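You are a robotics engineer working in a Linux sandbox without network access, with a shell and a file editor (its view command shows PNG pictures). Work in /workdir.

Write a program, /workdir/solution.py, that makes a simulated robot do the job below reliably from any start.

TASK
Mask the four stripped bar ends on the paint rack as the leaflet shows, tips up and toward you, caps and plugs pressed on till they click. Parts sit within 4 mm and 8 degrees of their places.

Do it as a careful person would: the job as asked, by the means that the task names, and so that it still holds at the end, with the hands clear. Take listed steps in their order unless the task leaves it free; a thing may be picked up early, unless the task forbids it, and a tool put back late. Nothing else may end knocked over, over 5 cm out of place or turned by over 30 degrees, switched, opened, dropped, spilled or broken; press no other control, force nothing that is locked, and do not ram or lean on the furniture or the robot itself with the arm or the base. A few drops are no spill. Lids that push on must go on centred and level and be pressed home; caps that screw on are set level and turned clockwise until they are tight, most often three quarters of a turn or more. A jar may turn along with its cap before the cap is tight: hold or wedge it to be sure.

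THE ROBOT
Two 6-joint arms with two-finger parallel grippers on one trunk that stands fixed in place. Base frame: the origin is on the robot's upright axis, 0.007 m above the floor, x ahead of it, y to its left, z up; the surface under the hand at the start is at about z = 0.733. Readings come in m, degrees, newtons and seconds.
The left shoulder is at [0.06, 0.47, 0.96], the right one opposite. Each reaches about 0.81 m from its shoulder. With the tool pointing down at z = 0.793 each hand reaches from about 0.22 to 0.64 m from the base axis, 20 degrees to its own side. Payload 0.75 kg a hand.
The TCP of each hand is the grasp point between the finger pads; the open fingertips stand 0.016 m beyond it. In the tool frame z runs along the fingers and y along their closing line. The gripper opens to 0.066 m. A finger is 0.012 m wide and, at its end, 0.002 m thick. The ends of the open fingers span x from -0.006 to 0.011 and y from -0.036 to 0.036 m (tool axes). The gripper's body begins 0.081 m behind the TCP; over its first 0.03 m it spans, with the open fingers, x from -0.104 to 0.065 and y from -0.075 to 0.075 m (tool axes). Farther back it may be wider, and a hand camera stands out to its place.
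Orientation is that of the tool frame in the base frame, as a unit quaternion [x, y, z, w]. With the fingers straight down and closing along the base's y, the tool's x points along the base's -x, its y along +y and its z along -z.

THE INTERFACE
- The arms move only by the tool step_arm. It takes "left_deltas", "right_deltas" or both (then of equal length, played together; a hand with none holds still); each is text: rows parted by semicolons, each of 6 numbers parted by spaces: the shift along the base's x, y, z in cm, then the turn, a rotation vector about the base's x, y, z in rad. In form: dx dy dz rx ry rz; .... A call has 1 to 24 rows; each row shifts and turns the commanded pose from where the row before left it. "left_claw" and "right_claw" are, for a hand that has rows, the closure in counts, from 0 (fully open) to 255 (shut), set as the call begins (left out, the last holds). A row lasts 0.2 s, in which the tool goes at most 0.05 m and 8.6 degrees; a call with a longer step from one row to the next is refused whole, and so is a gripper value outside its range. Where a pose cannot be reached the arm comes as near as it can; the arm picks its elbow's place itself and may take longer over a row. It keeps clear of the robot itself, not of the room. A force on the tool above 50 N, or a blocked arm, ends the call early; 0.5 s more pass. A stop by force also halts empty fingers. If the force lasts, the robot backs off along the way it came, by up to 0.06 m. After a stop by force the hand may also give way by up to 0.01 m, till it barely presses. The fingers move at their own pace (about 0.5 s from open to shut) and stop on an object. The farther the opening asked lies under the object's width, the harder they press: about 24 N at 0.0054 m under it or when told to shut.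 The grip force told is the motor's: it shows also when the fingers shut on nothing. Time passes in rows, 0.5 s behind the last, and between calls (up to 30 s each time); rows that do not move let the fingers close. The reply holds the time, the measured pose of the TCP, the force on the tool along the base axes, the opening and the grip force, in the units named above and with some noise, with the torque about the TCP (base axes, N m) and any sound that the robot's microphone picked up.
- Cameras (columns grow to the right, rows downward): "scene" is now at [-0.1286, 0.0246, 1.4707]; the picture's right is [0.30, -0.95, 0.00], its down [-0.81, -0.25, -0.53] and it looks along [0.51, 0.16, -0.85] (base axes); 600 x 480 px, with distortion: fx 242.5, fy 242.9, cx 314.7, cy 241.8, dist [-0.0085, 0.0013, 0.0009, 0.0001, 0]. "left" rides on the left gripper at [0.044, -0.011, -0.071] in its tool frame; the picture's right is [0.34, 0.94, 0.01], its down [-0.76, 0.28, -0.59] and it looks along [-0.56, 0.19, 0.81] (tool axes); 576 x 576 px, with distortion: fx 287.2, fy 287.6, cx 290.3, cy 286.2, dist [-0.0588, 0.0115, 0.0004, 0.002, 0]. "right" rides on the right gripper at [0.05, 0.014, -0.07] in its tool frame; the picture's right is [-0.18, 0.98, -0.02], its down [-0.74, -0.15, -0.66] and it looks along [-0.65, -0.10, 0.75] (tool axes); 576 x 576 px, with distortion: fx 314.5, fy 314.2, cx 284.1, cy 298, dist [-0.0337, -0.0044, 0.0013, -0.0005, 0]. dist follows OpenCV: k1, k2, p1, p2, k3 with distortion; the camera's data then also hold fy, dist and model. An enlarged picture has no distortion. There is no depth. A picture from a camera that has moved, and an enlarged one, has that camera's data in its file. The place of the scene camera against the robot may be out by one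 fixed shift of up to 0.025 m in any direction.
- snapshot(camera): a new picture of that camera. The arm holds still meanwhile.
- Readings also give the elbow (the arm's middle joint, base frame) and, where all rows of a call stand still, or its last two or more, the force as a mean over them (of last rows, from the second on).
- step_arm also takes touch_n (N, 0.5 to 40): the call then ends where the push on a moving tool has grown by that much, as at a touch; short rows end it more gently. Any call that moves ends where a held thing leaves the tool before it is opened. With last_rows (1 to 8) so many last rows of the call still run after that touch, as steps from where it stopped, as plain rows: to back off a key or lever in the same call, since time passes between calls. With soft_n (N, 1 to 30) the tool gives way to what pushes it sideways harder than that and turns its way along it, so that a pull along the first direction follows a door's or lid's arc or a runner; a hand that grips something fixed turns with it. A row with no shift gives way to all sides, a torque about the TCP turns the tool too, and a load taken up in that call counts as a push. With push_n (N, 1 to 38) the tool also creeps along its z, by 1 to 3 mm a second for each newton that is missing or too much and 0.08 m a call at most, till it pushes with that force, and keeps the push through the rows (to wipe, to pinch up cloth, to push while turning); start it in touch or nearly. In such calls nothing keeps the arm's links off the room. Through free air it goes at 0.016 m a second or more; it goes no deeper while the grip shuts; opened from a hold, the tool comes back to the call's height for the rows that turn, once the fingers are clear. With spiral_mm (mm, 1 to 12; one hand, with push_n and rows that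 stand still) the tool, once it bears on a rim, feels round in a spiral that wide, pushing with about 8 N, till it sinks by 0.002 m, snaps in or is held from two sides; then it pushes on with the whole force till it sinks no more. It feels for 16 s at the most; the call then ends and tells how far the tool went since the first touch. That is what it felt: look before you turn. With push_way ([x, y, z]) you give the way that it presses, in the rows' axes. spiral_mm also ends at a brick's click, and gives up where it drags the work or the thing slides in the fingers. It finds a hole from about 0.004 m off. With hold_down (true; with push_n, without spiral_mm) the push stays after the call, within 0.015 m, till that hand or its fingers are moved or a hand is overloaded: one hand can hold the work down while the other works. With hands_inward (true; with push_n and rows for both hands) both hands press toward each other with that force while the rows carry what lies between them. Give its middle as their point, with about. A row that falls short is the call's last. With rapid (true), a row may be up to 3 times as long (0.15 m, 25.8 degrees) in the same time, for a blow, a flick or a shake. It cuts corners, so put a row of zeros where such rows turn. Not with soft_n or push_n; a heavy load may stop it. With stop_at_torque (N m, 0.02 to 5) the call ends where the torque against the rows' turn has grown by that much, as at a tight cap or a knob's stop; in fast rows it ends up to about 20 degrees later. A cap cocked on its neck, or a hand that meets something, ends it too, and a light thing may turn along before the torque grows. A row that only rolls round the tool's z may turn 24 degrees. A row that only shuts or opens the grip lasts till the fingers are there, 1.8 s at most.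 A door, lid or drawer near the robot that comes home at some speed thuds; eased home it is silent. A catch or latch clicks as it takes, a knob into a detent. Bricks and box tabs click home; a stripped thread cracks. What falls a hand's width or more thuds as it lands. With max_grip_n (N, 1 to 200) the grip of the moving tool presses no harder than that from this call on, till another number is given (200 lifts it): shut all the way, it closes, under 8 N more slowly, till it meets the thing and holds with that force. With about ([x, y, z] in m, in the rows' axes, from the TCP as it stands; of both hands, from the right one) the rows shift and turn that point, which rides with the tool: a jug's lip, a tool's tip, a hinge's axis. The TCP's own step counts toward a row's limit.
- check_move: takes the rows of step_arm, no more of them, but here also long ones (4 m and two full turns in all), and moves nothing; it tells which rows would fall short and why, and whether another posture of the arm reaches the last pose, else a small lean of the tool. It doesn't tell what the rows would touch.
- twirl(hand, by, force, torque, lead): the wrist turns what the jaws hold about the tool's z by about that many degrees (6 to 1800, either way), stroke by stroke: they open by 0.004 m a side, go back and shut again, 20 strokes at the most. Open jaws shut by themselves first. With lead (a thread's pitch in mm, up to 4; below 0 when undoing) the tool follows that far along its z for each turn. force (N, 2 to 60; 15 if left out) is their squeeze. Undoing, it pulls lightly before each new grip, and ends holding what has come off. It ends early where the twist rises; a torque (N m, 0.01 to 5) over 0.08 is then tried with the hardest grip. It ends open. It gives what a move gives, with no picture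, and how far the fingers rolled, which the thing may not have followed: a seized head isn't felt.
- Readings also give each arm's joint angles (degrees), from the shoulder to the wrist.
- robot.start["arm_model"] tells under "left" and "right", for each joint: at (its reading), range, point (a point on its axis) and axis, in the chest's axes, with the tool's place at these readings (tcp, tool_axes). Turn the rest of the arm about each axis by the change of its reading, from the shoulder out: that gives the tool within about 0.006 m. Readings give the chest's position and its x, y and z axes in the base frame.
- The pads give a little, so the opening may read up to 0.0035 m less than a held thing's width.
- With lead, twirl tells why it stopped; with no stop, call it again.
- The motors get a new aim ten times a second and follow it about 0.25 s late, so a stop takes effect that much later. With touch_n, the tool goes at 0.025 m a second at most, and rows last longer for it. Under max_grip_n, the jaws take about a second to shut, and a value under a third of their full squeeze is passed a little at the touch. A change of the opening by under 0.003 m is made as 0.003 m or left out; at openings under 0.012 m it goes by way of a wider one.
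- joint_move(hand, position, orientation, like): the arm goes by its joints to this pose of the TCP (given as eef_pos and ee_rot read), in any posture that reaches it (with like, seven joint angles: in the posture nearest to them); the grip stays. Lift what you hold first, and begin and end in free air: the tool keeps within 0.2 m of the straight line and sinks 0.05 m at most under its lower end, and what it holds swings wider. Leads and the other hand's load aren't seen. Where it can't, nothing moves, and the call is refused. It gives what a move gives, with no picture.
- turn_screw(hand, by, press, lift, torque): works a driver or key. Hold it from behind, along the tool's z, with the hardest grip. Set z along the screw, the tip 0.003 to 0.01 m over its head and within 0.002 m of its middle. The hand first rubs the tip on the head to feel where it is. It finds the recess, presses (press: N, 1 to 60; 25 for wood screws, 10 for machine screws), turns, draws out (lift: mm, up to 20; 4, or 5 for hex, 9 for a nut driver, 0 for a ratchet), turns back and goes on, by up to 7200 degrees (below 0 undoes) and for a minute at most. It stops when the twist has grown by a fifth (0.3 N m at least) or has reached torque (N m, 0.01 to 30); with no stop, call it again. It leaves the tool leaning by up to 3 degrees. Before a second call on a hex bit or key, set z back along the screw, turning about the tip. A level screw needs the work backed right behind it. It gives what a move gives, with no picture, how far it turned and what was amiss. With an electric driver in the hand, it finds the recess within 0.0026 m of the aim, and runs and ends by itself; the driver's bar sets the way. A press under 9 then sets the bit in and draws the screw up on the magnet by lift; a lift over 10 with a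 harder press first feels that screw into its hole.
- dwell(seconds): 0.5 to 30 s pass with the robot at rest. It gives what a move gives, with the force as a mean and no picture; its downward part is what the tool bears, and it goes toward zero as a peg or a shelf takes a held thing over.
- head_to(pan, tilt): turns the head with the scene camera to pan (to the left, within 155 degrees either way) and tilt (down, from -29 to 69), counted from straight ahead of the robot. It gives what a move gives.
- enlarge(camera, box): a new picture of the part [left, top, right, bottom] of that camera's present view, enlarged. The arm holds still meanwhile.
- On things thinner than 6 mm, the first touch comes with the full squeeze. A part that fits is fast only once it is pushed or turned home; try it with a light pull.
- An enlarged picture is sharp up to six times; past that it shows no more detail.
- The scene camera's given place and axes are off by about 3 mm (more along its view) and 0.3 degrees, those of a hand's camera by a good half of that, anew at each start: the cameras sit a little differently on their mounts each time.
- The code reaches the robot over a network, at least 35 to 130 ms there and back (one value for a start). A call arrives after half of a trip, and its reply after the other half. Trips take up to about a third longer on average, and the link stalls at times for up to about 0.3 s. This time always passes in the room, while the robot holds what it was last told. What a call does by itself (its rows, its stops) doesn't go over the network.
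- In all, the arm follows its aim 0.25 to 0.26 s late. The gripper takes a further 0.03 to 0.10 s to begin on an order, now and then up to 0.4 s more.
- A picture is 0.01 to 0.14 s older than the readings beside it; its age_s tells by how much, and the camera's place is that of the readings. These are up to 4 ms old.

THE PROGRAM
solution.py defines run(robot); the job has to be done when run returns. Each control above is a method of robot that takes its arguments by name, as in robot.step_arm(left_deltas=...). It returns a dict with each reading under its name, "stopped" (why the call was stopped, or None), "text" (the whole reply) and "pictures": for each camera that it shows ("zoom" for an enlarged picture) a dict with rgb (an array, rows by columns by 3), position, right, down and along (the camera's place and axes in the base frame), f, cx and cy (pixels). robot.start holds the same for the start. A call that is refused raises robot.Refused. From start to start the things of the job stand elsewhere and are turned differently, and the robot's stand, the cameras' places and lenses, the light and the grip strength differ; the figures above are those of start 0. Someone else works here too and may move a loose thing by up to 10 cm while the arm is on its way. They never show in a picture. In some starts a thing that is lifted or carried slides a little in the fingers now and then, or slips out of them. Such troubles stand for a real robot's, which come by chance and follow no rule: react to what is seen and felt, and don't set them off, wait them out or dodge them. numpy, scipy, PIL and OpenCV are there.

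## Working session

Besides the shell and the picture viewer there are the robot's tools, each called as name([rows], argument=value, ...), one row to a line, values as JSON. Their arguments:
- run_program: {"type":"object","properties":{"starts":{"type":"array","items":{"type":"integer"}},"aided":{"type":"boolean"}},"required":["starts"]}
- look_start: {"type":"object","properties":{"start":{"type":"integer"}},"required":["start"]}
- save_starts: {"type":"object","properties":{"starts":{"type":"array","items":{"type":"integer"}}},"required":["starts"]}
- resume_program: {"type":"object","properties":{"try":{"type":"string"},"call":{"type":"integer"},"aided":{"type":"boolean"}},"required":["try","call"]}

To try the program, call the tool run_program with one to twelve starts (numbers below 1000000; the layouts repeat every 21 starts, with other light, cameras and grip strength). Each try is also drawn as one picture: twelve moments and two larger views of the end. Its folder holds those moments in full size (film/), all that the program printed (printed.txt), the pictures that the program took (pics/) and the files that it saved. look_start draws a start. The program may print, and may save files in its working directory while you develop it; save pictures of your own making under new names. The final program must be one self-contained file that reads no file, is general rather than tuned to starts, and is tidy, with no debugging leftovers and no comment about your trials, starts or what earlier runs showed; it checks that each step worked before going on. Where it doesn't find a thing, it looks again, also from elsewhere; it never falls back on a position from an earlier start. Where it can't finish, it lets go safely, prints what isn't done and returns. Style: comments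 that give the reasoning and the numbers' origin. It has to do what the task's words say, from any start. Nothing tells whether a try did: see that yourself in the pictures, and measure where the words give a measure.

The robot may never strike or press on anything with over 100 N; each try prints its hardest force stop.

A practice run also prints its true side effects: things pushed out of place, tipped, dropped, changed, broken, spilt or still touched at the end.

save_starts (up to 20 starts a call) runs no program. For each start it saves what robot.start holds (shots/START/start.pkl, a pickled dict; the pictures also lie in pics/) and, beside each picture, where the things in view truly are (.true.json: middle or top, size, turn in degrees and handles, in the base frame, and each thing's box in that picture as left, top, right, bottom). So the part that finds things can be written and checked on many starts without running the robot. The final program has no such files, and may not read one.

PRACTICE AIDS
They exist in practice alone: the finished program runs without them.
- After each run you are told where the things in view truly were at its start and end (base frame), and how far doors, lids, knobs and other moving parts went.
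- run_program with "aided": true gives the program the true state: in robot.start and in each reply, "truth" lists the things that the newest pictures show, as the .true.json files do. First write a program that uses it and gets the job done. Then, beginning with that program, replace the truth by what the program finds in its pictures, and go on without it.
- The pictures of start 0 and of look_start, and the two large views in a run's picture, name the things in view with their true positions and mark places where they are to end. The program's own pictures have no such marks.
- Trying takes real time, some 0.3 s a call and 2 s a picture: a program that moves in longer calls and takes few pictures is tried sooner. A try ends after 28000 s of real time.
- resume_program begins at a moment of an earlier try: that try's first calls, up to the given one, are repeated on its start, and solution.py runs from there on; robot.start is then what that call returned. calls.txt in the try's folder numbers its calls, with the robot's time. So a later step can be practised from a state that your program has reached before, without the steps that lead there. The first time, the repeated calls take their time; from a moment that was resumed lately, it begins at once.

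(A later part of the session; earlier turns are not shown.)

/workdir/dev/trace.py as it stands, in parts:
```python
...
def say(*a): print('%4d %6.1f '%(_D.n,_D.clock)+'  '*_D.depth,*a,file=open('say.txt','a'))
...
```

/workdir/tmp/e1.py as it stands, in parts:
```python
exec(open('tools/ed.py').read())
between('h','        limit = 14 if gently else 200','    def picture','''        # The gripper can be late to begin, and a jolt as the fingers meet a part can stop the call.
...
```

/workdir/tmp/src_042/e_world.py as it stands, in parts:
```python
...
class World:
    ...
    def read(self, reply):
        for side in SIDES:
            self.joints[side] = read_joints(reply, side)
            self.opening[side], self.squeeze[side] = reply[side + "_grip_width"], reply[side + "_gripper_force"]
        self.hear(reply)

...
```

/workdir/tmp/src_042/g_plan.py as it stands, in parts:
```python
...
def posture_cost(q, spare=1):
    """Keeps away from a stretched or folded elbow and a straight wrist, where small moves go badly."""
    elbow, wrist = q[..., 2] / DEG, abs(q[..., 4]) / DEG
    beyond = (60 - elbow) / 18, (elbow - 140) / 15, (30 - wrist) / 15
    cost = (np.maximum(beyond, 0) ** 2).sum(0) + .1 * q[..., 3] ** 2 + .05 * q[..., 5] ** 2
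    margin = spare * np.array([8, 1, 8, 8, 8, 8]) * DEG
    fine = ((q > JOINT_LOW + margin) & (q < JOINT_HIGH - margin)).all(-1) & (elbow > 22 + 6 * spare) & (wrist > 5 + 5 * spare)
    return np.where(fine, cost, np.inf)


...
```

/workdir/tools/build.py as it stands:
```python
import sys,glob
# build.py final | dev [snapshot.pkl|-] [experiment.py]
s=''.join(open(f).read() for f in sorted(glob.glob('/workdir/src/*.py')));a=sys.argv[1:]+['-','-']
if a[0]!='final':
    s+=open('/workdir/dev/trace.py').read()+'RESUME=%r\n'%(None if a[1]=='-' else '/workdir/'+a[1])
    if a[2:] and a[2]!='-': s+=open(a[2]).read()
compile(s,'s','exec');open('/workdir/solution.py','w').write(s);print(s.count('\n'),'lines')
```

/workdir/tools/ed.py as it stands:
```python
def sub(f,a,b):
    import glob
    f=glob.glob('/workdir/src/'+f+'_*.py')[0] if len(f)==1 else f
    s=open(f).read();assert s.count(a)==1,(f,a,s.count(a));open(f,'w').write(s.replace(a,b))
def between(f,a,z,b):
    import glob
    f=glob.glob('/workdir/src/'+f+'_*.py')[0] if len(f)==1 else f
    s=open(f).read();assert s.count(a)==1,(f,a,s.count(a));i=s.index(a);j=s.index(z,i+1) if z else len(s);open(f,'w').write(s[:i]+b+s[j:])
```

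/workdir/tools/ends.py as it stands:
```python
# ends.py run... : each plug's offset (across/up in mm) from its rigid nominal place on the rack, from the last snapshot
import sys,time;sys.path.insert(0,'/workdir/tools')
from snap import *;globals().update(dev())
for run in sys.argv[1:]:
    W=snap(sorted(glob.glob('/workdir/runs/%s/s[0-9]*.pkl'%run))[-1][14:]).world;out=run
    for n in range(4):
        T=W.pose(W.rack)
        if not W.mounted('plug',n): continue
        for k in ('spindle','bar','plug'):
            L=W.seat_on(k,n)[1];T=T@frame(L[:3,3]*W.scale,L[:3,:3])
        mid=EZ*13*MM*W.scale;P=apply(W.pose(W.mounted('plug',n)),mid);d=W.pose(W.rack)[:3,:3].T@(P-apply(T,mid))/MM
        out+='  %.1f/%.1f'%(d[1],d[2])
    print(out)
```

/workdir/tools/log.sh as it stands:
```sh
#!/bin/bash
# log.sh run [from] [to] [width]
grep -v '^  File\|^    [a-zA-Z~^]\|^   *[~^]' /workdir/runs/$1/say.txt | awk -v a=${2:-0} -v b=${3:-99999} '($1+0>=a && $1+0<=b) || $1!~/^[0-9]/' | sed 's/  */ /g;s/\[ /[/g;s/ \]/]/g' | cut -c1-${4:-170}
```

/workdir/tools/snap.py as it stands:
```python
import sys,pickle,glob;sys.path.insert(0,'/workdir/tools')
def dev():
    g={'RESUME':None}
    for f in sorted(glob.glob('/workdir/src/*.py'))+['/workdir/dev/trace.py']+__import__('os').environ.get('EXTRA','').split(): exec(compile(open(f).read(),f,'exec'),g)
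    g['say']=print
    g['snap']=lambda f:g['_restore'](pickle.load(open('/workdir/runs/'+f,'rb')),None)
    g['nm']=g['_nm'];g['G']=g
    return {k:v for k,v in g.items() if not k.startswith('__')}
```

```bash
cd /workdir && export OMP_NUM_THREADS=1 && cp -r src tmp/src_043 && timeout 300 python -u tools/ends.py $(cd runs; ls -d 043_*) 2>&1 | cut -c1-220 | head -40; for s in 448 454 459 446; do echo == $s; grep -n -i "stop\|MISHAP" runs/043_start$s/say.txt | cut -c1-220; done
```

```text
043_start443  -0.9/-3.8  -1.3/-3.5  0.2/-4.2  1.2/-4.0
043_start446  -0.0/-4.2  1.9/-3.6  0.1/-2.6  0.3/-3.5
043_start447  -0.7/-3.6  0.3/-3.6  0.1/-3.5  2.6/-4.0
043_start448  -0.9/-3.6  -0.9/-3.7  2.5/-3.6  0.9/-3.4
043_start449  -1.3/-3.0  -1.2/-3.3  2.4/-3.5  -0.5/-3.8
043_start451  1.1/-4.7  -0.0/-3.1  1.4/-3.5  0.5/-3.7
043_start454  0.7/-4.1  -1.2/-3.3  -1.0/-3.9  1.7/-4.0
043_start459  -1.7/-3.6  -1.9/-3.6  1.4/-3.8  0.2/-3.6
043_start461  0.2/-3.9  -1.5/-3.2  -1.9/-6.5  0.4/-4.1
043_start471  1.0/-3.7  -1.5/-3.6  -1.2/-3.3  1.1/-3.2
043_start473  -1.0/-2.6  -1.3/-3.2  -0.2/-2.7  -0.4/-3.9
043_start479  0.8/-3.3  0.2/-2.8  -0.6/-3.2  0.2/-2.8
== 448
522: 481  773.3    !! stopped in row 3 (right hand): the force on the tool passed its limit at 50 N (the readings are from after the stop); the commanded pose is now the measured one ['stopped in row 3 (right hand): the 
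== 454
629: 584  962.1    !! stopped in row 3 (left hand): the force on the tool passed its limit at 50 N (the readings are from after the stop); the commanded pose is now the measured one ['stopped in row 3 (left hand): the fo
== 459
238: 229  374.2    MISHAP the fingers missed the collar
574: 529  831.8    !! stopped in row 3 (left hand): the force on the tool passed its limit at 50 N (the readings are from after the stop); the commanded pose is now the measured one ['stopped in row 3 (left hand): the fo
619: 572  897.2    !! stopped in row 3 (right hand): the force on the tool passed its limit at 50 N (the readings are from after the stop); the commanded pose is now the measured one ['heard: pop', 'stopped in row 3 (rig
== 446
498: 450  674.8    !! stopped in row 2 (right hand): the held thing left the tool; the commanded pose is now the measured one ['stopped in row 2 (right hand): the held thing left the tool; the commanded pose is now the m
499: 450  674.8    MISHAP the right arm was stopped in row 2 (right hand): the held thing left the tool; the commanded pose is now the measured one
546: 480  722.2    MISHAP a pose is out of the right arm's reach
```

```bash
cd /workdir && cat tools/ends.py; tools/log.sh 043_start448 468 486 190 | grep -v " see "; echo; tools/log.sh 043_start459 556 580 190 | grep -v " see "
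```

```text
# ends.py run... : each plug's offset (across/up in mm) from its rigid nominal place on the rack, from the last snapshot
import sys,time;sys.path.insert(0,'/workdir/tools')
from snap import *;globals().update(dev())
for run in sys.argv[1:]:
    W=snap(sorted(glob.glob('/workdir/runs/%s/s[0-9]*.pkl'%run))[-1][14:]).world;out=run
    for n in range(4):
        T=W.pose(W.rack)
        if not W.mounted('plug',n): continue
        for k in ('spindle','bar','plug'):
            L=W.seat_on(k,n)[1];T=T@frame(L[:3,3]*W.scale,L[:3,:3])
        mid=EZ*13*MM*W.scale;P=apply(W.pose(W.mounted('plug',n)),mid);d=W.pose(W.rack)[:3,:3].T@(P-apply(T,mid))/MM
        out+='  %.1f/%.1f'%(d[1],d[2])
    print(out)
 468 760.2 settle 1 [-0.5 -0.5 -1.7] [0.2 0.2 0.2] q [33. 51. 53. 2. 52. -6.]
 470 762.5 slide 1.1/0.5 0.9/0.2
 480 772.2 !! None ['heard: snap']
 481 773.3 !! stopped in row 3 (right hand): the force on the tool passed its limit at 50 N (the readings are from after the stop); the commanded pose is now the measured one ['stopped in ro
 481 773.3 bear_on -0.2/1.0:9N -0.4/0.8:15N -0.2/1.3:11N -0.2/1.5:15N -0.2/2.3:14N -0.1/2.6:17N -0.1/2.6:21N -0.2/2.4:23N -0.3/2.5:25N -0.9/1.7:27N -0.6/1.3:1N
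 482 776.3 line [0.595 -0.1095 0.8796] [-3.1 -2.9 -7.3] [-0.9 1.1 0.1] F [25.9 16.8 -0.5] w 5.5/0.1
 483 776.3 sight cap1 q 0.68 #1/72 [0. 0. -0.7] [-0.4 1.1 -0.]
 483 776.3 inspect cap1 proud 0.4 home True owed 0 skew [3.6]
 483 776.3 PLAN (cap3,carry(left 1.5 pitch 32 from [0.39 -0.011 0.733] to [0.6 0.073 0.813]),3) cpu 0.5
 483 776.3 pick left cap3 carry(left 1.5 pitch 32 from [0.39 -0.011 0.733] to [0.6 0.073 0.813])
 485 785.3 travel right [0.3 -0.45 1.043] [1.8 1.4 4.7] [-0.1 -0.9 0.1] q [5. -23. 115. -0. 87. 5.] cpu 0.0
 486 790.1 travel left [0.389 -0.008 0.801] [2.7 -0.8 -4.5] [0.8 -0. 0.1] q [-49. 43. 82. -32. 33. 59.] cpu 0.1

 557 881.1 line [0.5822 -0.0458 0.8722] [-0.1 -3.1 -3.7] [-0.4 0.8 0.1] F [-5.9 -3.5 1.8] w 7.0/0.1
 560 884.8 settle 3 [-0.1 -0.6 -1.] [-0.4 0.2 -0.3] q [39. 52. 50. -1. 47. 1.]
 561 886.0 slide 3.5/1.4
 571 896.1 !! None ['heard: snap']
 572 897.2 !! stopped in row 3 (right hand): the force on the tool passed its limit at 50 N (the readings are from after the stop); the commanded pose is now the measured one ['heard: pop', 
 572 897.2 bear_on 0.8/0.1:6N 0.4/0.1:11N 0.4/0.6:14N 0.3/1.9:16N 0.1/2.4:17N 0.2/3.6:15N 0.3/3.7:17N 0.1/3.5:21N -0.3/3.5:24N -0.8/2.8:26N -0.1/5.8:-0N
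 573 900.5 !! None ['heard: snap']
 573 900.5 line [0.5821 -0.0458 0.8982] [-0.6 0.4 -7.4] [-0.2 0.5 -0.] F [17.4 14.7 -2.3] w 7.0/0.1
 574 900.5 sight cap3 q 0.66 #2/72 [-0.3 -0.4 -0.9] [0.2 0.5 -0.]
 574 900.5 inspect cap3 proud 1.0 home True owed 0 skew [0.4]
 574 900.5 PLAN (cap0,carry(right 2.0 pitch 48 from [0.418 -0.175 0.748] to [0.576 0.018 0.833]),1) cpu 0.1
 574 900.5 pick right cap0 carry(right 2.0 pitch 48 from [0.418 -0.175 0.748] to [0.576 0.018 0.833])
 576 910.3 travel right [0.416 -0.18 0.815] [2.1 -1.2 2.3] [0.4 -0.3 -0.1] q [29. 24. 126. -58. -26. 35.] cpu 0.1
 578 913.1 line [0.4162 -0.1795 0.7711] [-3.3 0.4 -0.6] [-0.1 0.3 0.] F [-8.1 -6.1 6.8] w 43.9/0.1
```

```bash
cd /workdir && tools/log.sh 043_start446 440 500 170 | grep -v " see "
```

```text
 443 658.6 sight bar2 q 0.77 #13/26 [0.9 0.3 0.6] [-0. -1. -0.3]
 443 658.6 sight bar3 q 0.80 #12/26 [0.4 -0.1 1.1] [-0.2 1.2 -0.5]
 443 658.6 sight bar0 q 0.77 #13/26 [0.9 -0.1 1.2] [-0.8 0.5 -0.1]
 443 658.6 sight bar1 q 0.82 #12/26 [0.9 0.2 0.5] [-0.3 -0.4 -0.1]
 443 658.6 search_by_hand ..
 443 658.6 PLAN (cap1,carry(right 5.4 pitch 56 from [0.565 -0.025 0.743] to [0.628 0.028 0.821]),0) cpu 2.5
 443 658.6 pick right cap1 carry(right 5.4 pitch 56 from [0.565 -0.025 0.743] to [0.628 0.028 0.821])
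 445 668.4 travel right [0.564 -0.029 0.813] [-2.7 -0.2 -4.1] [-0.3 0.4 -0.] q [31. 58. 62. 71. 40. -97.] cpu 0.1
 447 671.1 line [0.5641 -0.0286 0.7687] [-0.4 1.7 1.] [0.1 -0.2 0.2] F [-13.2 -7.9 7.4] w 40.6/0.1
 448 672.3 settle 1 [-0.5 0. -0.1] [-0.6 0.3 -0.1] q [31. 63. 60. 74. 39. -101.]
 449 673.7 grip 27.9 F [-6.5 -4. 5.3] w 28.5/9.5
 450 674.8 !! stopped in row 2 (right hand): the held thing left the tool; the commanded pose is now the measured one ['stopped in row 2 (right hand): the held thing left
 450 674.8 MISHAP the right arm was stopped in row 2 (right hand): the held thing left the tool; the commanded pose is now the measured one
 450 674.8 free_hands
 451 676.0 grip 40.8 F [7.2 2.5 -1.8] w 40.6/0.1
 451 676.0 take_stock
 451 676.0 overview
 453 685.4 travel right [0.3 -0.45 1.054] [0.4 0.6 -0.5] [0.2 0. -0.1] q [5. -22. 114. 0. 89. 5.] cpu 0.1
 459 685.4 sight bar2 q 0.77 #13/26 [0.8 0.1 0.6] [-0. -0.1 -0.1]
 459 685.4 sight bar3 q 0.81 #13/26 [0.1 -0. 0.4] [-0. 0.2 0.]
 459 685.4 sight bar0 q 0.77 #12/26 [1.1 0.1 1.3] [-0.1 0.1 0.]
 459 685.4 sight bar1 q 0.82 #13/26 [0.7 0.1 0.5] [-0.1 -0.1 -0.1]
 459 685.4 sight cap1 None None
 459 685.4 sight cap1 None None
 459 685.4 sight cap1 None None
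 459 685.4 sight cap1 None None
 459 685.4 sight cap1 None None
 459 685.4 sight cap1 None None
 459 685.4 sight cap1 None None
 459 685.4 sight cap1 None None
 459 685.4 search_by_hand ..
 459 685.4 PLAN (cap1,carry(right 5.9 pitch 48 from [0.566 -0.025 0.744] to [0.627 0.028 0.821]),0) cpu 2.7
 459 685.4 pick right cap1 carry(right 5.9 pitch 48 from [0.566 -0.025 0.744] to [0.627 0.028 0.821])
 461 696.5 travel right [0.565 -0.03 0.81] [-0.6 -1.5 -3.9] [-0.3 0.2 -0.2] q [33. 55. 62. 55. 35. -78.] cpu 0.1
 463 699.2 line [0.5648 -0.0301 0.7663] [-1.1 -0.2 -0.5] [0. 0.3 0.1] F [-16.4 -10.2 8.2] w 40.6/0.1
 466 702.7 settle 3 [-0.1 0.1 0.6] [0. -0.1 -0.1] q [33. 61. 61. 60. 33. -84.]
 467 704.1 grip 27.9 F [-4.5 -1.7 4.] w 29.1/8.0
 468 706.5 line [0.5647 -0.0299 0.811] [0.8 -1.2 -2.6] [-0.4 0.3 -0.4] F [16.8 11.4 -9.2] w 29.1/7.8
 469 706.5 sight cap1 q 0.68 #34/69 [0.8 -1.1 0.3] [-0. -0.1 -0.]
 469 706.5 held cap1 [12.7 0.3 18.8] [-0.3 -0.2 0.4] w 29.1
 469 706.5 mount right cap1 carry(right 5.9 pitch 48 from [0.566 -0.025 0.744] to [0.627 0.028 0.821]) 0
 470 711.2 travel right [0.622 0.025 0.869] [1.1 1.4 2.7] [0.1 -0.4 -0.1] q [42. 67. 27. -5. 37. 5.] cpu 0.1
 471 711.2 sight cap1 q 0.71 #57/69 [0.7 -1.4 -0.3] [-0.4 0.1 0.]
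 471 711.2 held cap1 [12.8 0.5 18.8] [-0.4 -0. 0.4] w 29.1
 472 714.0 line [0.6224 0.025 0.8588] [-2.8 -0.2 -4.2] [0.1 0.4 0.2] F [-25. -22.4 0.5] w 30.3/13.6
 473 715.3 settle 1 [-0.6 0. 2.] [-0.2 0.1 0.] q [42. 68. 27. -6. 37. 5.]
 474 715.3 sight cap1 q 0.86 #35/69 [0.3 -0.8 -0.1] [-0.4 -0.1 -0.]
 474 715.3 held cap1 [12.9 0.1 18.6] [-0.2 -0. 0.2] w 30.3
 477 719.1 settle 3 [0.6 0.4 10.7] [0.1 -0.4 -0.2] q [42. 68. 26. -5. 37. 6.]
 478 720.7 line [0.6222 0.0252 0.8608] [-0.8 -0.8 -3.9] [-0.2 0.5 -0.] F [13.2 13.1 -5.7] w 30.3/12.4
 479 722.2 line [0.6222 0.0252 0.8608] [1.8 1.1 10.4] [0.6 -0.4 -0.1] F [-9.7 -9. -5.1] w 30.3/13.2
 480 722.2 sight cap1 q 0.84 #56/69 [0.7 -0.4 -0.2] [-0.1 -0.6 0.]
 480 722.2 held cap1 [12.8 -0.1 18.7] [-0.1 -0.5 0.2] w 30.3
 480 722.2 MISHAP a pose is out of the right arm's reach
 480 722.2 free_hands
 480 722.2 put_away right cap1
 480 722.2 set_down right cap1 carry(right 1.3 pitch 48 from [0.39 -0.2 0.744] to [0.39 -0.2 0.744])
 482 731.5 travel right [0.385 -0.202 0.786] [-2.2 -2.1 -9.9] [-1. 0.6 -0.2] q [45. 27. 136. 23. -31. -10.] cpu 0.2
 483 731.5 sight cap1 q 0.83 #58/69 [0.4 -0.2 -0.1] [-0. -0.2 0.]
 483 731.5 held cap1 [12.7 -0.2 18.9] [-0.1 -0.7 0.1] w 30.3
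 484 733.6 line [0.3852 -0.2024 0.7686] [-0.2 0.1 0.5] [0.1 0.1 0.3] F [-5.9 -5.7 8.5] w 30.3/13.7
 484 733.6 settle 0 [-0.2 0.1 0.5] [0.1 0.1 0.3] q [45. 29. 136. 20. -33. -7.]
 485 735.2 line [0.3852 -0.2024 0.7656] [0.6 -0. 0.1] [0.3 -0.1 0.] F [-4.8 -5.7 7.9] w 30.3/12.9
 486 736.4 grip 40.8 F [-7. -7. 5.7] w 41.3/0.1
 487 738.8 line [0.3857 -0.2021 0.8105] [1.5 1.1 -0.8] [0.3 -0.3 0.] F [7.7 7.5 -11.4] w 41.3/0.0
 487 738.8 take_stock
 487 738.8 overview
 488 743.8 travel right [0.3 -0.45 1.053] [1.5 0.2 3.3] [0.3 -0.4 -0.3] q [5. -22. 113. 0. 89. 5.] cpu 0.1
 494 743.8 sight bar2 q 0.77 #12/26 [0.9 0.2 0.3] [-0.3 -0.7 0.2]
 494 743.8 sight bar3 q 0.80 #12/26 [0.4 0.1 0.6] [0. 0.1 0.]
 494 743.8 sight bar0 q 0.77 #12/26 [1. 0.1 1.2] [-0. 0.1 0.]
 494 743.8 sight bar1 q 0.82 #13/26 [0.8 0.1 0.2] [-0.2 -0.4 -0.2]
 494 743.8 search_by_hand ..
 494 743.8 PLAN (cap0,carry(left 1.2 pitch 16 from [0.324 0.036 0.743] to [0.616 0.203 0.821]),3) cpu 0.7
 494 743.8 pick left cap0 carry(left 1.2 pitch 16 from [0.324 0.036 0.743] to [0.616 0.203 0.821])
 495 750.1 travel left [0.325 0.036 0.81] [1.4 -0.5 -5.2] [0.8 0.4 -0.1] q [-58. 34. 92. -1. 39. 2.] cpu 0.1
 497 752.6 line [0.3247 0.0359 0.7656] [1. -1.2 1.] [-0.4 -0.3 0.] F [3.2 -4.8 5.3] w 40.6/0.1
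 498 753.8 settle 1 [0.1 0.6 -0.6] [0.1 0. -0.] q [-58. 38. 94. -1. 32. 2.]
 499 755.0 grip 27.9 F [0.9 0.2 6.] w 28.9/7.1
 500 757.3 line [0.3247 0.0364 0.809] [-1.1 0.5 -0.4] [0.2 0.2 -0.1] F [-3.5 2.9 -9.1] w 29.1/5.8
```

```bash
cd /workdir && sed -n 213,500p src/g_plan.py
```

```text
        gaps[low] = np.minimum(gaps[low], distances)
        return gaps

    def in_clutter(self, points):
        """How deep the points reach under the clutter's greatest possible height."""
        height = self.clutter.height[self.clutter.cells(points)]
        return (height - (points[:, 2] - self.world.table))[height > 0].max(initial=0)

    def hand_cost(self, side, tool, opening, way_out):
        """What it costs to have the open hand there and along its way out."""
        hand = np.vstack([finger_points(opening), body_points(self.world, side)])
        tips = np.tile(hand[:, 2] > -25 * MM, 3)
        points = np.vstack([apply(tool, hand) + way_out * part for part in (0, .35, 1)])
        gaps = self.gaps(points)
        # The fingertips are placed to about 1 mm. The rest is known less well, and comes within 4 mm only as a last resort.
        tip_gap, other_gap, depth = gaps[tips].min() - 1.2 * MM, gaps[~tips].min() - 4 * MM, self.in_clutter(points)
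        if gaps.min() < 1.2 * MM:
            return np.inf
        return (np.exp(-tip_gap / (1.5 * MM)) + 3 * np.exp(-other_gap / (4 * MM)) + 6 * (other_gap < 0)
                + (depth > 0) * (5 + depth / .01))


def way_up(tools):
    """From a grip to where the hand hovers: as straight up as it can while the part is between the pads."""
    closing = tools[..., :3, 1]
    return unit(EZ - closing * closing[..., 2:]) * HOVER


def way_back(tools):
    """Out along the fingers, from under whatever hangs over them."""
    return -tools[..., :3, 2] * HOVER


def way_off(world, kind, seat):
    """From a seat back to where the part hangs 18 mm clear of it."""
    return seat[:3, 2] * (TRAVEL[kind] * world.scale + 18) * MM


def let_go_at(world, kind):
    """How far short of home a part is let go. A collar has a finger in it, and slides down by itself."""
    return (TRAVEL[kind] * world.scale - 2.6) * MM if kind == "collar" else 0


class Station:
    """All the ways in which one arm could be at a part in one pose: costs per way and spin.

    The clearance of a way is worked out only when it looks the best one.
    """
    GUESS = .5  # what the clearance costs where there is fair room

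    def __init__(self, room, side, planner, pose, way_out):
        self.room, self.side, self.openings = room, side, planner.ways.openings
        self.poses = pose @ planner.spins
        self.tools = self.poses @ np.linalg.inv(planner.ways.held)[:, None]
        self.ways_out = way_out(self.tools) if callable(way_out) else way_out + np.zeros(self.tools.shape[:2] + (3,))
        back = self.tools.copy()
        back[..., :3, 3] += self.ways_out
        q = arm_joints(side, self.tools)
        q_back = arm_joints(side, back, q[..., 3])
        self.cost = (posture_cost(q) + posture_cost(q_back)) / 2 + self.GUESS
        # The wrist must not swing through its straight position on the way, nor the tool point upward.
        self.cost[(abs(q - q_back).max(-1) > 50 * DEG) | (q[..., 4] * q_back[..., 4] < 0) | (back[..., 2, 2] > 0)] = np.inf
        # A finger that has to leave past the part's far side would take it along.
        self.cost[abs(np.sum(self.tools[..., :3, 1] * unit(self.ways_out), -1)) > .6] = np.inf
        if planner.kind == "plug" and not callable(way_out):
            # Only with level fingers does the camera see a tube's mouth past the neighbouring tubes.
            self.cost += (self.tools[..., 2, 1] / .2) ** 4
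        self.checked = ~np.isfinite(self.cost)

    def check(self, way):
        """Work out the clearance of this way's best spin; False if that was done before."""
        entry = way, self.cost[way].argmin()
        if self.checked[entry]:
            return False
        cost = self.room.hand_cost(self.side, self.tools[entry], self.openings[way], self.ways_out[entry])
        self.cost[entry] += max(cost - self.GUESS, 0)
        self.checked[entry] = True
        return True

    def favour(self, middle, uphill):
        """Make the ways cheaper the higher they have a fingertip on a sloping top: by 3 for each mm."""
        along = (self.tools[..., :3, :3] @ TIP_CORNERS[1] + self.tools[..., :3, 3] - middle) @ uphill
        self.cost -= (along + abs(self.tools[..., :3, 1] @ uphill) * self.openings[:, None] / 2) * 3 / MM

    def pose(self, way):
        return self.poses[self.cost[way].argmin()]


# One carry: the part's pose in the tool, and its poses (with the spin that suits the arm) at both ends.
Carry = namedtuple("Carry", "cost side held opening start end", defaults=5 * [None])
NO_CARRY = Carry(np.inf)


class Planner:
    """Finds carries for the parts of one kind."""

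    def __init__(self, world, kind, ways, sides=SIDES):
        self.kind, self.ways, self.sides = kind, ways, sides
        self.spins = np.array([frame(R=rot(EZ * spin * DEG)) for spin in ([0] if kind == "bar" else range(0, 360, 6))])
        own, self.costs = cKDTree(SHAPES[kind].skin * world.scale), []
        for side in sides:  # the gripper's body and camera have to stay 6 mm from the part itself
            gaps = [own.query(apply(inverse(held), body_points(world, side)), distance_upper_bound=6 * MM)[0].min()
                    for held in ways.held]
            self.costs.append(np.where(np.isfinite(gaps), np.inf, ways.costs))

    def shun(self, carry):
        """A carry has failed, so the ways within 10 degrees of its own become dearer."""
        like = np.sum(self.ways.held[:, :3, :3] * carry.held[:3, :3], (1, 2)) > 1 + 2 * np.cos(10 * DEG)
        self.costs[self.sides.index(carry.side)] += like

    def stations(self, room, pose, way_out=way_up):
        return [Station(room, side, self, pose, way_out) for side in self.sides]

    def seat_stations(self, room, number):
        world = room.world
        seat = world.seat(self.kind, number)
        # The last 2 mm of a collar's way are left out, as its inner finger comes close over the spindle.
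        early = seat[:3, 2] * (let_go_at(world, self.kind) + 2.1 * MM * (self.kind == "collar"))
        return self.stations(room, shifted(seat, early), way_off(world, self.kind, seat) - early)

    def totals(self, *stops):
        return np.array([costs + sum(station.cost.min(1) for station in stations)
                         for costs, *stations in zip(self.costs, *stops)])

    def carry(self, *stops):
        """The cheapest arm and way that serve one or two stops, each given by its stations."""
        while True:
            totals = self.totals(*stops)
            arm, way = np.unravel_index(totals.argmin(), totals.shape)
            if not np.isfinite(totals[arm, way]):
                return NO_CARRY
            if not any(stop[arm].check(way) for stop in stops):
                return Carry(totals[arm, way], self.sides[arm], self.ways.held[way], self.ways.openings[way],
                             stops[0][arm].pose(way), stops[-1][arm].pose(way))

    def spots(self, room, poses):
        """Free places on the table for these resting poses, as (cost of the crowding, stations)."""
        world, clutter = room.world, room.clutter
        free = clutter.bare.copy()
        free[clutter.cells(room.points)] = 0
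        space = cv2.distanceTransform(free, cv2.DIST_L2, 5) * clutter.CELL * MM
        places = np.array(list(product(np.arange(.25, .56, .01), np.arange(-.42, .43, .01), [world.table])))
        for pose in poses:
            footprint = world.skin(SHAPES[self.kind], pose)[::25]
            gaps = space[clutter.cells((places[:, None] + footprint).reshape(-1, 3))].reshape(len(places), -1).min(1)
            while gaps.max() > .012:  # the roomiest place, then the roomiest that is well away from it
                place = places[gaps.argmax()]
                yield 3 * np.exp(-gaps.max() / .025), self.stations(room, shifted(pose, place))
                gaps[np.linalg.norm(places - place, axis=1) < .025 * len(poses) ** .5] = 0

    def to_table(self, room, poses, starts=None, ends=None):
        """The best carry from `starts` to a free spot. Its cost includes that of going on to `ends`."""
        starts, ends = ([stations] if stations else [] for stations in (starts, ends))
        hopes = [(crowding + self.totals(*starts, spot).min() + self.totals(spot, *ends).min(), crowding, spot)
                 for crowding, spot in self.spots(room, poses)]
        best = NO_CARRY
        for tried, (hope, crowding, spot) in enumerate(sorted(hopes, key=lambda entry: entry[0])):
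            if hope >= best.cost or tried >= (15 if best.side else 60):
                break
            first = self.carry(*starts, spot)
            cost = first.cost + crowding + (self.carry(spot, *ends).cost if first.side else 0)
            if cost < best.cost:
                best = first._replace(cost=cost)
        return best


def upright_poses(kind):
    return [standing(kind, np.zeros(3), yaw * DEG) for yaw in (range(90, 271, 30) if kind == "bar" else [0])]


def halfway_poses(world, part):
    """How a part can be left if the hand can't turn it upright at once.

    A round one is laid on its side. A bar end, let go a little tilted and raised, rocks onto its ring.
    """
    kind, side = part.kind, np.sign(world.pose(part)[2, 1])
    poses = [pose for down in ON_SIDE[kind] if down[1] * side <= 0 for pose in lying(world, kind, np.zeros(3), down, 45)]
    tilted = [shifted(pose, EZ * 9 * MM) @ frame(R=rot(EX * 16 * side * DEG)) for pose in upright_poses(kind)]
    return [tilted, poses] if kind == "bar" else [poses]


class Schedule:
    """Decides which part goes where next."""
    DETOUR = 2.0  # what setting a part down and taking it anew costs beyond the two carries

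    def __init__(self, world, clutter):
        self.world, self.clutter = world, clutter
        self.planners = {kind: Planner(world, kind, grasps(kind, world.scale)) for kind in ORDER}

    def room(self, without=(), done=()):
        """The room without some things, and with all seats of some kinds filled."""
        return Room(self.world, self.clutter, without, [(kind, n) for kind in done for n in self.world.open_seats(kind)])

    def relay(self, part, starts, ends):
        """The best carry to a free spot from which the part can go on, or else be turned further."""
        world, planner, room = self.world, self.planners[part.kind], self.room([part], ORDER)
        up, upright = world.pose(part)[2, 2], upright_poses(part.kind)

        def choices():
            yield upright, ends
            halfway = [poses for poses in halfway_poses(world, part) if poses and up < .9]
            yield from ((poses, onward) for poses in halfway for onward in (ends, None)
                        if onward or poses[0][2, 2] > up + .3)
            spot = planner.to_table(room, [upright, *halfway][-2]) if halfway else NO_CARRY
            if spot.side:  # it stays on its side, but comes to lie better for the next turn
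                yield halfway[-1], planner.stations(room, spot.end)

        carries = (planner.to_table(room, poses, starts, onward) for poses, onward in choices())
        return next((carry for carry in carries if carry.side), NO_CARRY)

    def sweep(self, part):
        """The "carry" by which shut fingertips push a part that no grasp reaches about 3 cm into the open, and their way out."""
        world, planner, pose = self.world, self.planners[part.kind], self.world.pose(part)
        room, around, skin = self.room(), self.room([part]), world.skin(part.shape, pose)[::3]
        pusher, middle, ways = Planner(world, "cap", presses("cap", world.scale)), skin.mean(0), []
        for way in (rot(EZ * angle * DEG)[:, 0] for angle in range(0, 360, 20)):
            gaps = [around.tree.query(skin + way * length)[0].min() for length in steps(0, .03, .005)]
            if min(gaps) > min(gaps[0], 5 * MM) - MM:
                cost = planner.carry(planner.stations(around, shifted(pose, way * .03))).cost
                ways.append((min(cost, 12) - min(gaps[-1], .025) / .005 + way[0], way))
        ways.sort(key=lambda entry: entry[0])
        for (_, way), way_out, depth, spare in product(ways, (way_up, way_back), (.6, .35, .18), (.009, .02)):
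            # The fingertips start behind the part, as if they were on top of a cap there.
            path = skin[abs((skin - middle) @ np.cross(EZ, way)) < 7 * MM]
            back = ((path - middle) @ way).min()
            heights = path[(path - middle) @ way < back + .012, 2]
            start = np.r_[(middle + way * (back - spare))[:2], heights.max() - depth * np.ptp(heights)]
            push = pusher.carry(pusher.stations(room, frame(start - EZ * CAP_HEIGHT * world.scale * MM), way_out))
            if push.side:
                tool, stroke = push.start @ inverse(push.held), way * (spare + .025)
                if around.hand_cost(push.side, shifted(tool, stroke), push.opening, way_out(tool)) < 3:
                    return push._replace(held=inverse(tool) @ pose, start=pose, end=shifted(pose, stroke)), way_out(tool)
        raise Mishap("no hand can get at a %s" % part.kind)

    def rescue(self, kind):
        """A part that those of this kind will shut in once they are mounted, and its carry to a free spot."""
        world, stage = self.world, ORDER.index(kind)
        coming = self.room(world.known(), [kind])
        for later, planner in list(self.planners.items())[stage:]:
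            gone = [thing for other in ORDER[:ORDER.index(later) + 1] for thing in world.loose(other)]
            then = self.room(gone, [kind])
            parts = sorted(world.loose(later), key=lambda part: world.pose(part)[1, 3])
            for part, number in zip(parts, world.open_seats(later)):
                cost = planner.carry(planner.stations(then, world.pose(part))).cost
                if kind == "bar" != later:  # the bar ends will overhang the table
                    column = world.skin(part.shape, world.pose(part))[::9, None] + np.outer(steps(.02, .1, .01), EZ)
                    cost += 5 * (coming.gaps(column.reshape(-1, 3)).min() < 12 * MM)
                if cost > 3.5 and (later != kind or len(parts) > 1):
                    starts = planner.stations(self.room([part]), world.pose(part))
                    if planner.carry(starts).cost < cost - 1.5:
                        yield part, starts, number

    def next_carry(self, kind):
        """The part to move next, its carry (if there is one), and the seat that it goes to (None: to the table)."""
        world, planner, hurry = self.world, self.planners[kind], {}
        for part, starts, number in self.rescue(kind):
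            hurry[part] = 10
            if part.kind != kind:
                room = self.room([part], ORDER[:ORDER.index(part.kind)])
                carry = self.relay(part, starts, self.planners[part.kind].seat_stations(room, number))
                if carry.side:
                    return part, carry, None
        parts, numbers = world.loose(kind), world.open_seats(kind)
        room = self.room()
        starts = {part: planner.stations(self.room([part]), world.pose(part)) for part in parts}
        ends = {number: planner.seat_stations(room, number) for number in numbers}
        for number in numbers:  # a seat that its neighbours will crowd comes first
            last = Room(world, self.clutter, parts, [(kind, other) for other in numbers if other != number])
            hurry[number] = (min(planner.carry(planner.seat_stations(last, number)).cost, 20)
                             - min(planner.carry(ends[number]).cost, 20))
        direct = {(part, number): planner.carry(starts[part], ends[number]) for part in parts for number in numbers}
        pairs = min((list(zip(parts, order)) for order in permutations(numbers)),
                    key=lambda pairs: sum(min(direct[pair].cost, 9) for pair in pairs))
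        pairs.sort(key=lambda pair: .1 * min(direct[pair].cost, 9) - hurry.get(pair[0], 0) - hurry[pair[1]])
        for part, number in dict.fromkeys(pairs + list(direct)):
            carry = direct[part, number]
            if carry.cost > 6:
                relay = self.relay(part, starts[part], ends[number])
                if relay.cost + self.DETOUR < carry.cost:
                    return part, relay, None
            if carry.side:
                return part, carry, number
        return parts[0], NO_CARRY, None


def raised(side, q, lift):
    """The joints that put the tool this much higher, drawn in where the arm would get too straight."""
    tool = shifted(arm_pose(side, q)[0], EZ * lift)
```

```bash
cd /workdir && cat > tools/elbow.py <<'EOF'
# trouble at mounts and picks by the elbow's angle at the hover
import re,glob,sys,numpy as np
num=lambda s:[float(x) for x in re.findall(r'-?\d+\.?\d*',s)]
R=[]
for f in sorted(sum((glob.glob('/workdir/runs/%s_start*/say.txt'%a) for a in sys.argv[1:]),[])):
    for blk in open(f).read().split('PLAN')[1:]:
        m=re.search(r' mount (\w+) ([a-z]+)\d carry\(\w+ ([\d.]+) pitch (-?\d+)',blk)
        if not m: continue
        post=blk[m.end():].split(' inspect ')[0].split('free_hands')[0]
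        t=re.search(r'travel .* q (\[.*\])',post)
        if not t: continue
        calls=[int(l.split()[0]) for l in post.split('\n')[1:] if l.split() and l.split()[0].isdigit()]
        R.append((m[2],num(t[1])[2],float(m[3]),post.count(' settle ')>(3 if m[2]=='collar' else 2) or 'MISHAP' in post,calls[-1]-calls[0],f[14:26]))
for k in ('spindle','collar','bar','cap','plug'):
    e=np.array([r[1:5] for r in R if r[0]==k],float);out=k
    for a,b in((0,31),(31,35),(35,40),(40,50),(50,70),(70,180)):
        s=(e[:,0]>=a)&(e[:,0]<b);out+='  <%d: %d/%d'%(b,e[s,2].sum(),s.sum())
    print(out)
for r in R:
    if r[1]<35: print(r)
EOF
python tools/elbow.py 028 04[123] | head -60
```

```text
spindle  <31: 0/0  <35: 0/0  <40: 0/0  <50: 0/3  <70: 1/169  <180: 0/12
collar  <31: 0/0  <35: 0/1  <40: 0/1  <50: 0/31  <70: 4/141  <180: 0/10
bar  <31: 1/3  <35: 0/1  <40: 0/4  <50: 3/48  <70: 4/125  <180: 0/5
cap  <31: 1/2  <35: 0/0  <40: 1/4  <50: 0/7  <70: 7/163  <180: 0/9
plug  <31: 0/0  <35: 0/0  <40: 0/0  <50: 1/2  <70: 3/47  <180: 3/135
('cap', 28.0, 4.8, False, 15, '028_start236')
('bar', 26.0, 5.6, False, 19, '028_start239')
('collar', 34.0, 2.8, False, 10, '042_start455')
('bar', 28.0, 6.4, True, 20, '042_start458')
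('cap', 27.0, 5.9, True, 10, '043_start446')
('bar', 27.0, 5.3, False, 25, '043_start449')
('bar', 32.0, 6.1, False, 22, '043_start479')
```

```bash
cd /workdir && export OMP_NUM_THREADS=1 && grep -n "posture_cost" src/*.py | cut -c1-170; cat > tmp/e.py <<'EOF'
exec(open('tools/ed.py').read())
sub('g','beyond = (60 - elbow) / 18, (elbow - 140) / 15, (30 - wrist) / 15','beyond = (60 - elbow) / 18, (38 - elbow) / 4, (elbow - 140) / 15, (30 - wrist) / 15')
EOF
python tmp/e.py && python tools/build.py dev - && cat tools/plantest.py | head -40
```

```text
src/g_plan.py:181:def posture_cost(q, spare=1):
src/g_plan.py:272:        self.cost = (posture_cost(q) + posture_cost(q_back)) / 2 + self.GUESS
src/i_job.py:95:                if posture_cost(arm_joints(side, tool)) < 1.5 and room.hand_cost(side, tool, WIDEST, -.03 * EZ) < .1]
src/i_job.py:150:        if not np.isfinite(posture_cost(arm.joints_for(home, arm.q[3]), spare=0)):
2893 lines
# plantest.py starts... (data/top): whole schedule with fresh clutter; prints dear carries, relays and clutter depths
import sys,time;sys.path.insert(0,'/workdir/tools')
from clut import *
def test(s):
    J,p=load(s);W=J.world;J.clutter=Clutter(W,p);t0=time.time();S=Schedule(W,J.clutter);out=[];n=0
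    try:
        for kind in ORDER:
            while W.open_seats(kind) and n<50:
                t,c,num=S.next_carry(kind);n+=1
                if not c.side: raise Mishap('no carry for '+t.kind)
                R=S.room([t]);d=[R.in_clutter(apply(e@inverse(c.held),P))/MM for e in(c.start,c.end) for P in(finger_points(c.opening),body_points(W,c.side))]
                out.append('%s%s%s%s%s'%(t.kind[:2],c.side[0].upper(),'T' if num is None else num,':%.0f'%c.cost if c.cost>(9 if num is None else 5) else '',':CL%s@%s'%(np.round(d).astype(int),c.start[:2,3].round(2)) if max(d)>0 else ''))
                if num is None: W.put_on_table(t,c.end,1)
                else: W.put_on(t,*W.seat_on(kind,num),spread(.3,.3));t.seat=num
    except Mishap as e: out.append('FAIL '+str(e));G['F']=(J,S)
    print(s,s%21,n,'%.0fs'%(time.time()-t0),' '.join(o for o in out if len(sys.argv)<4 or 'T' in o or ':' in o or 'FAIL' in o),flush=True);return J,S
if __name__=='__main__':
    for s in map(int,sys.argv[1:]): test(s)
```

```bash
cd /workdir && export OMP_NUM_THREADS=1 && timeout 570 python -u tools/plantest.py 231 232 233 234 235 236 237 238 239 429 430 431 432 433 434 435 436 437 438 439 440 > tmp/pt_044.txt 2>&1; cut -c1-260 tmp/pt_044.txt
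```

```text
231 0 21 56s plRT
232 1 22 10s baRT plRT
233 2 21 14s caRT baL3:6
234 3 23 27s caRT baLT caLT
235 4 23 35s caRT caRT baL3:6 baLT
236 5 23 14s caLT caR0:6 plRT plRT
237 6 23 24s caRT caRT baLT
238 7 23 24s caRT caRT plLT
239 8 25 46s coRT caRT caLT baLT plLT
429 9 21 13s caLT:17
430 10 23 23s caRT baLT plLT
431 11 22 45s plLT plLT
432 12 22 27s caRT baLT
433 13 20 11s 
434 14 23 13s caLT baLT plRT
435 15 20 12s 
436 16 23 28s caLT caLT plRT
437 17 22 14s caRT baRT
438 18 21 25s caRT
439 19 23 13s caLT caLT baRT baL1:5
440 20 24 46s caRT caRT plLT plLT
```

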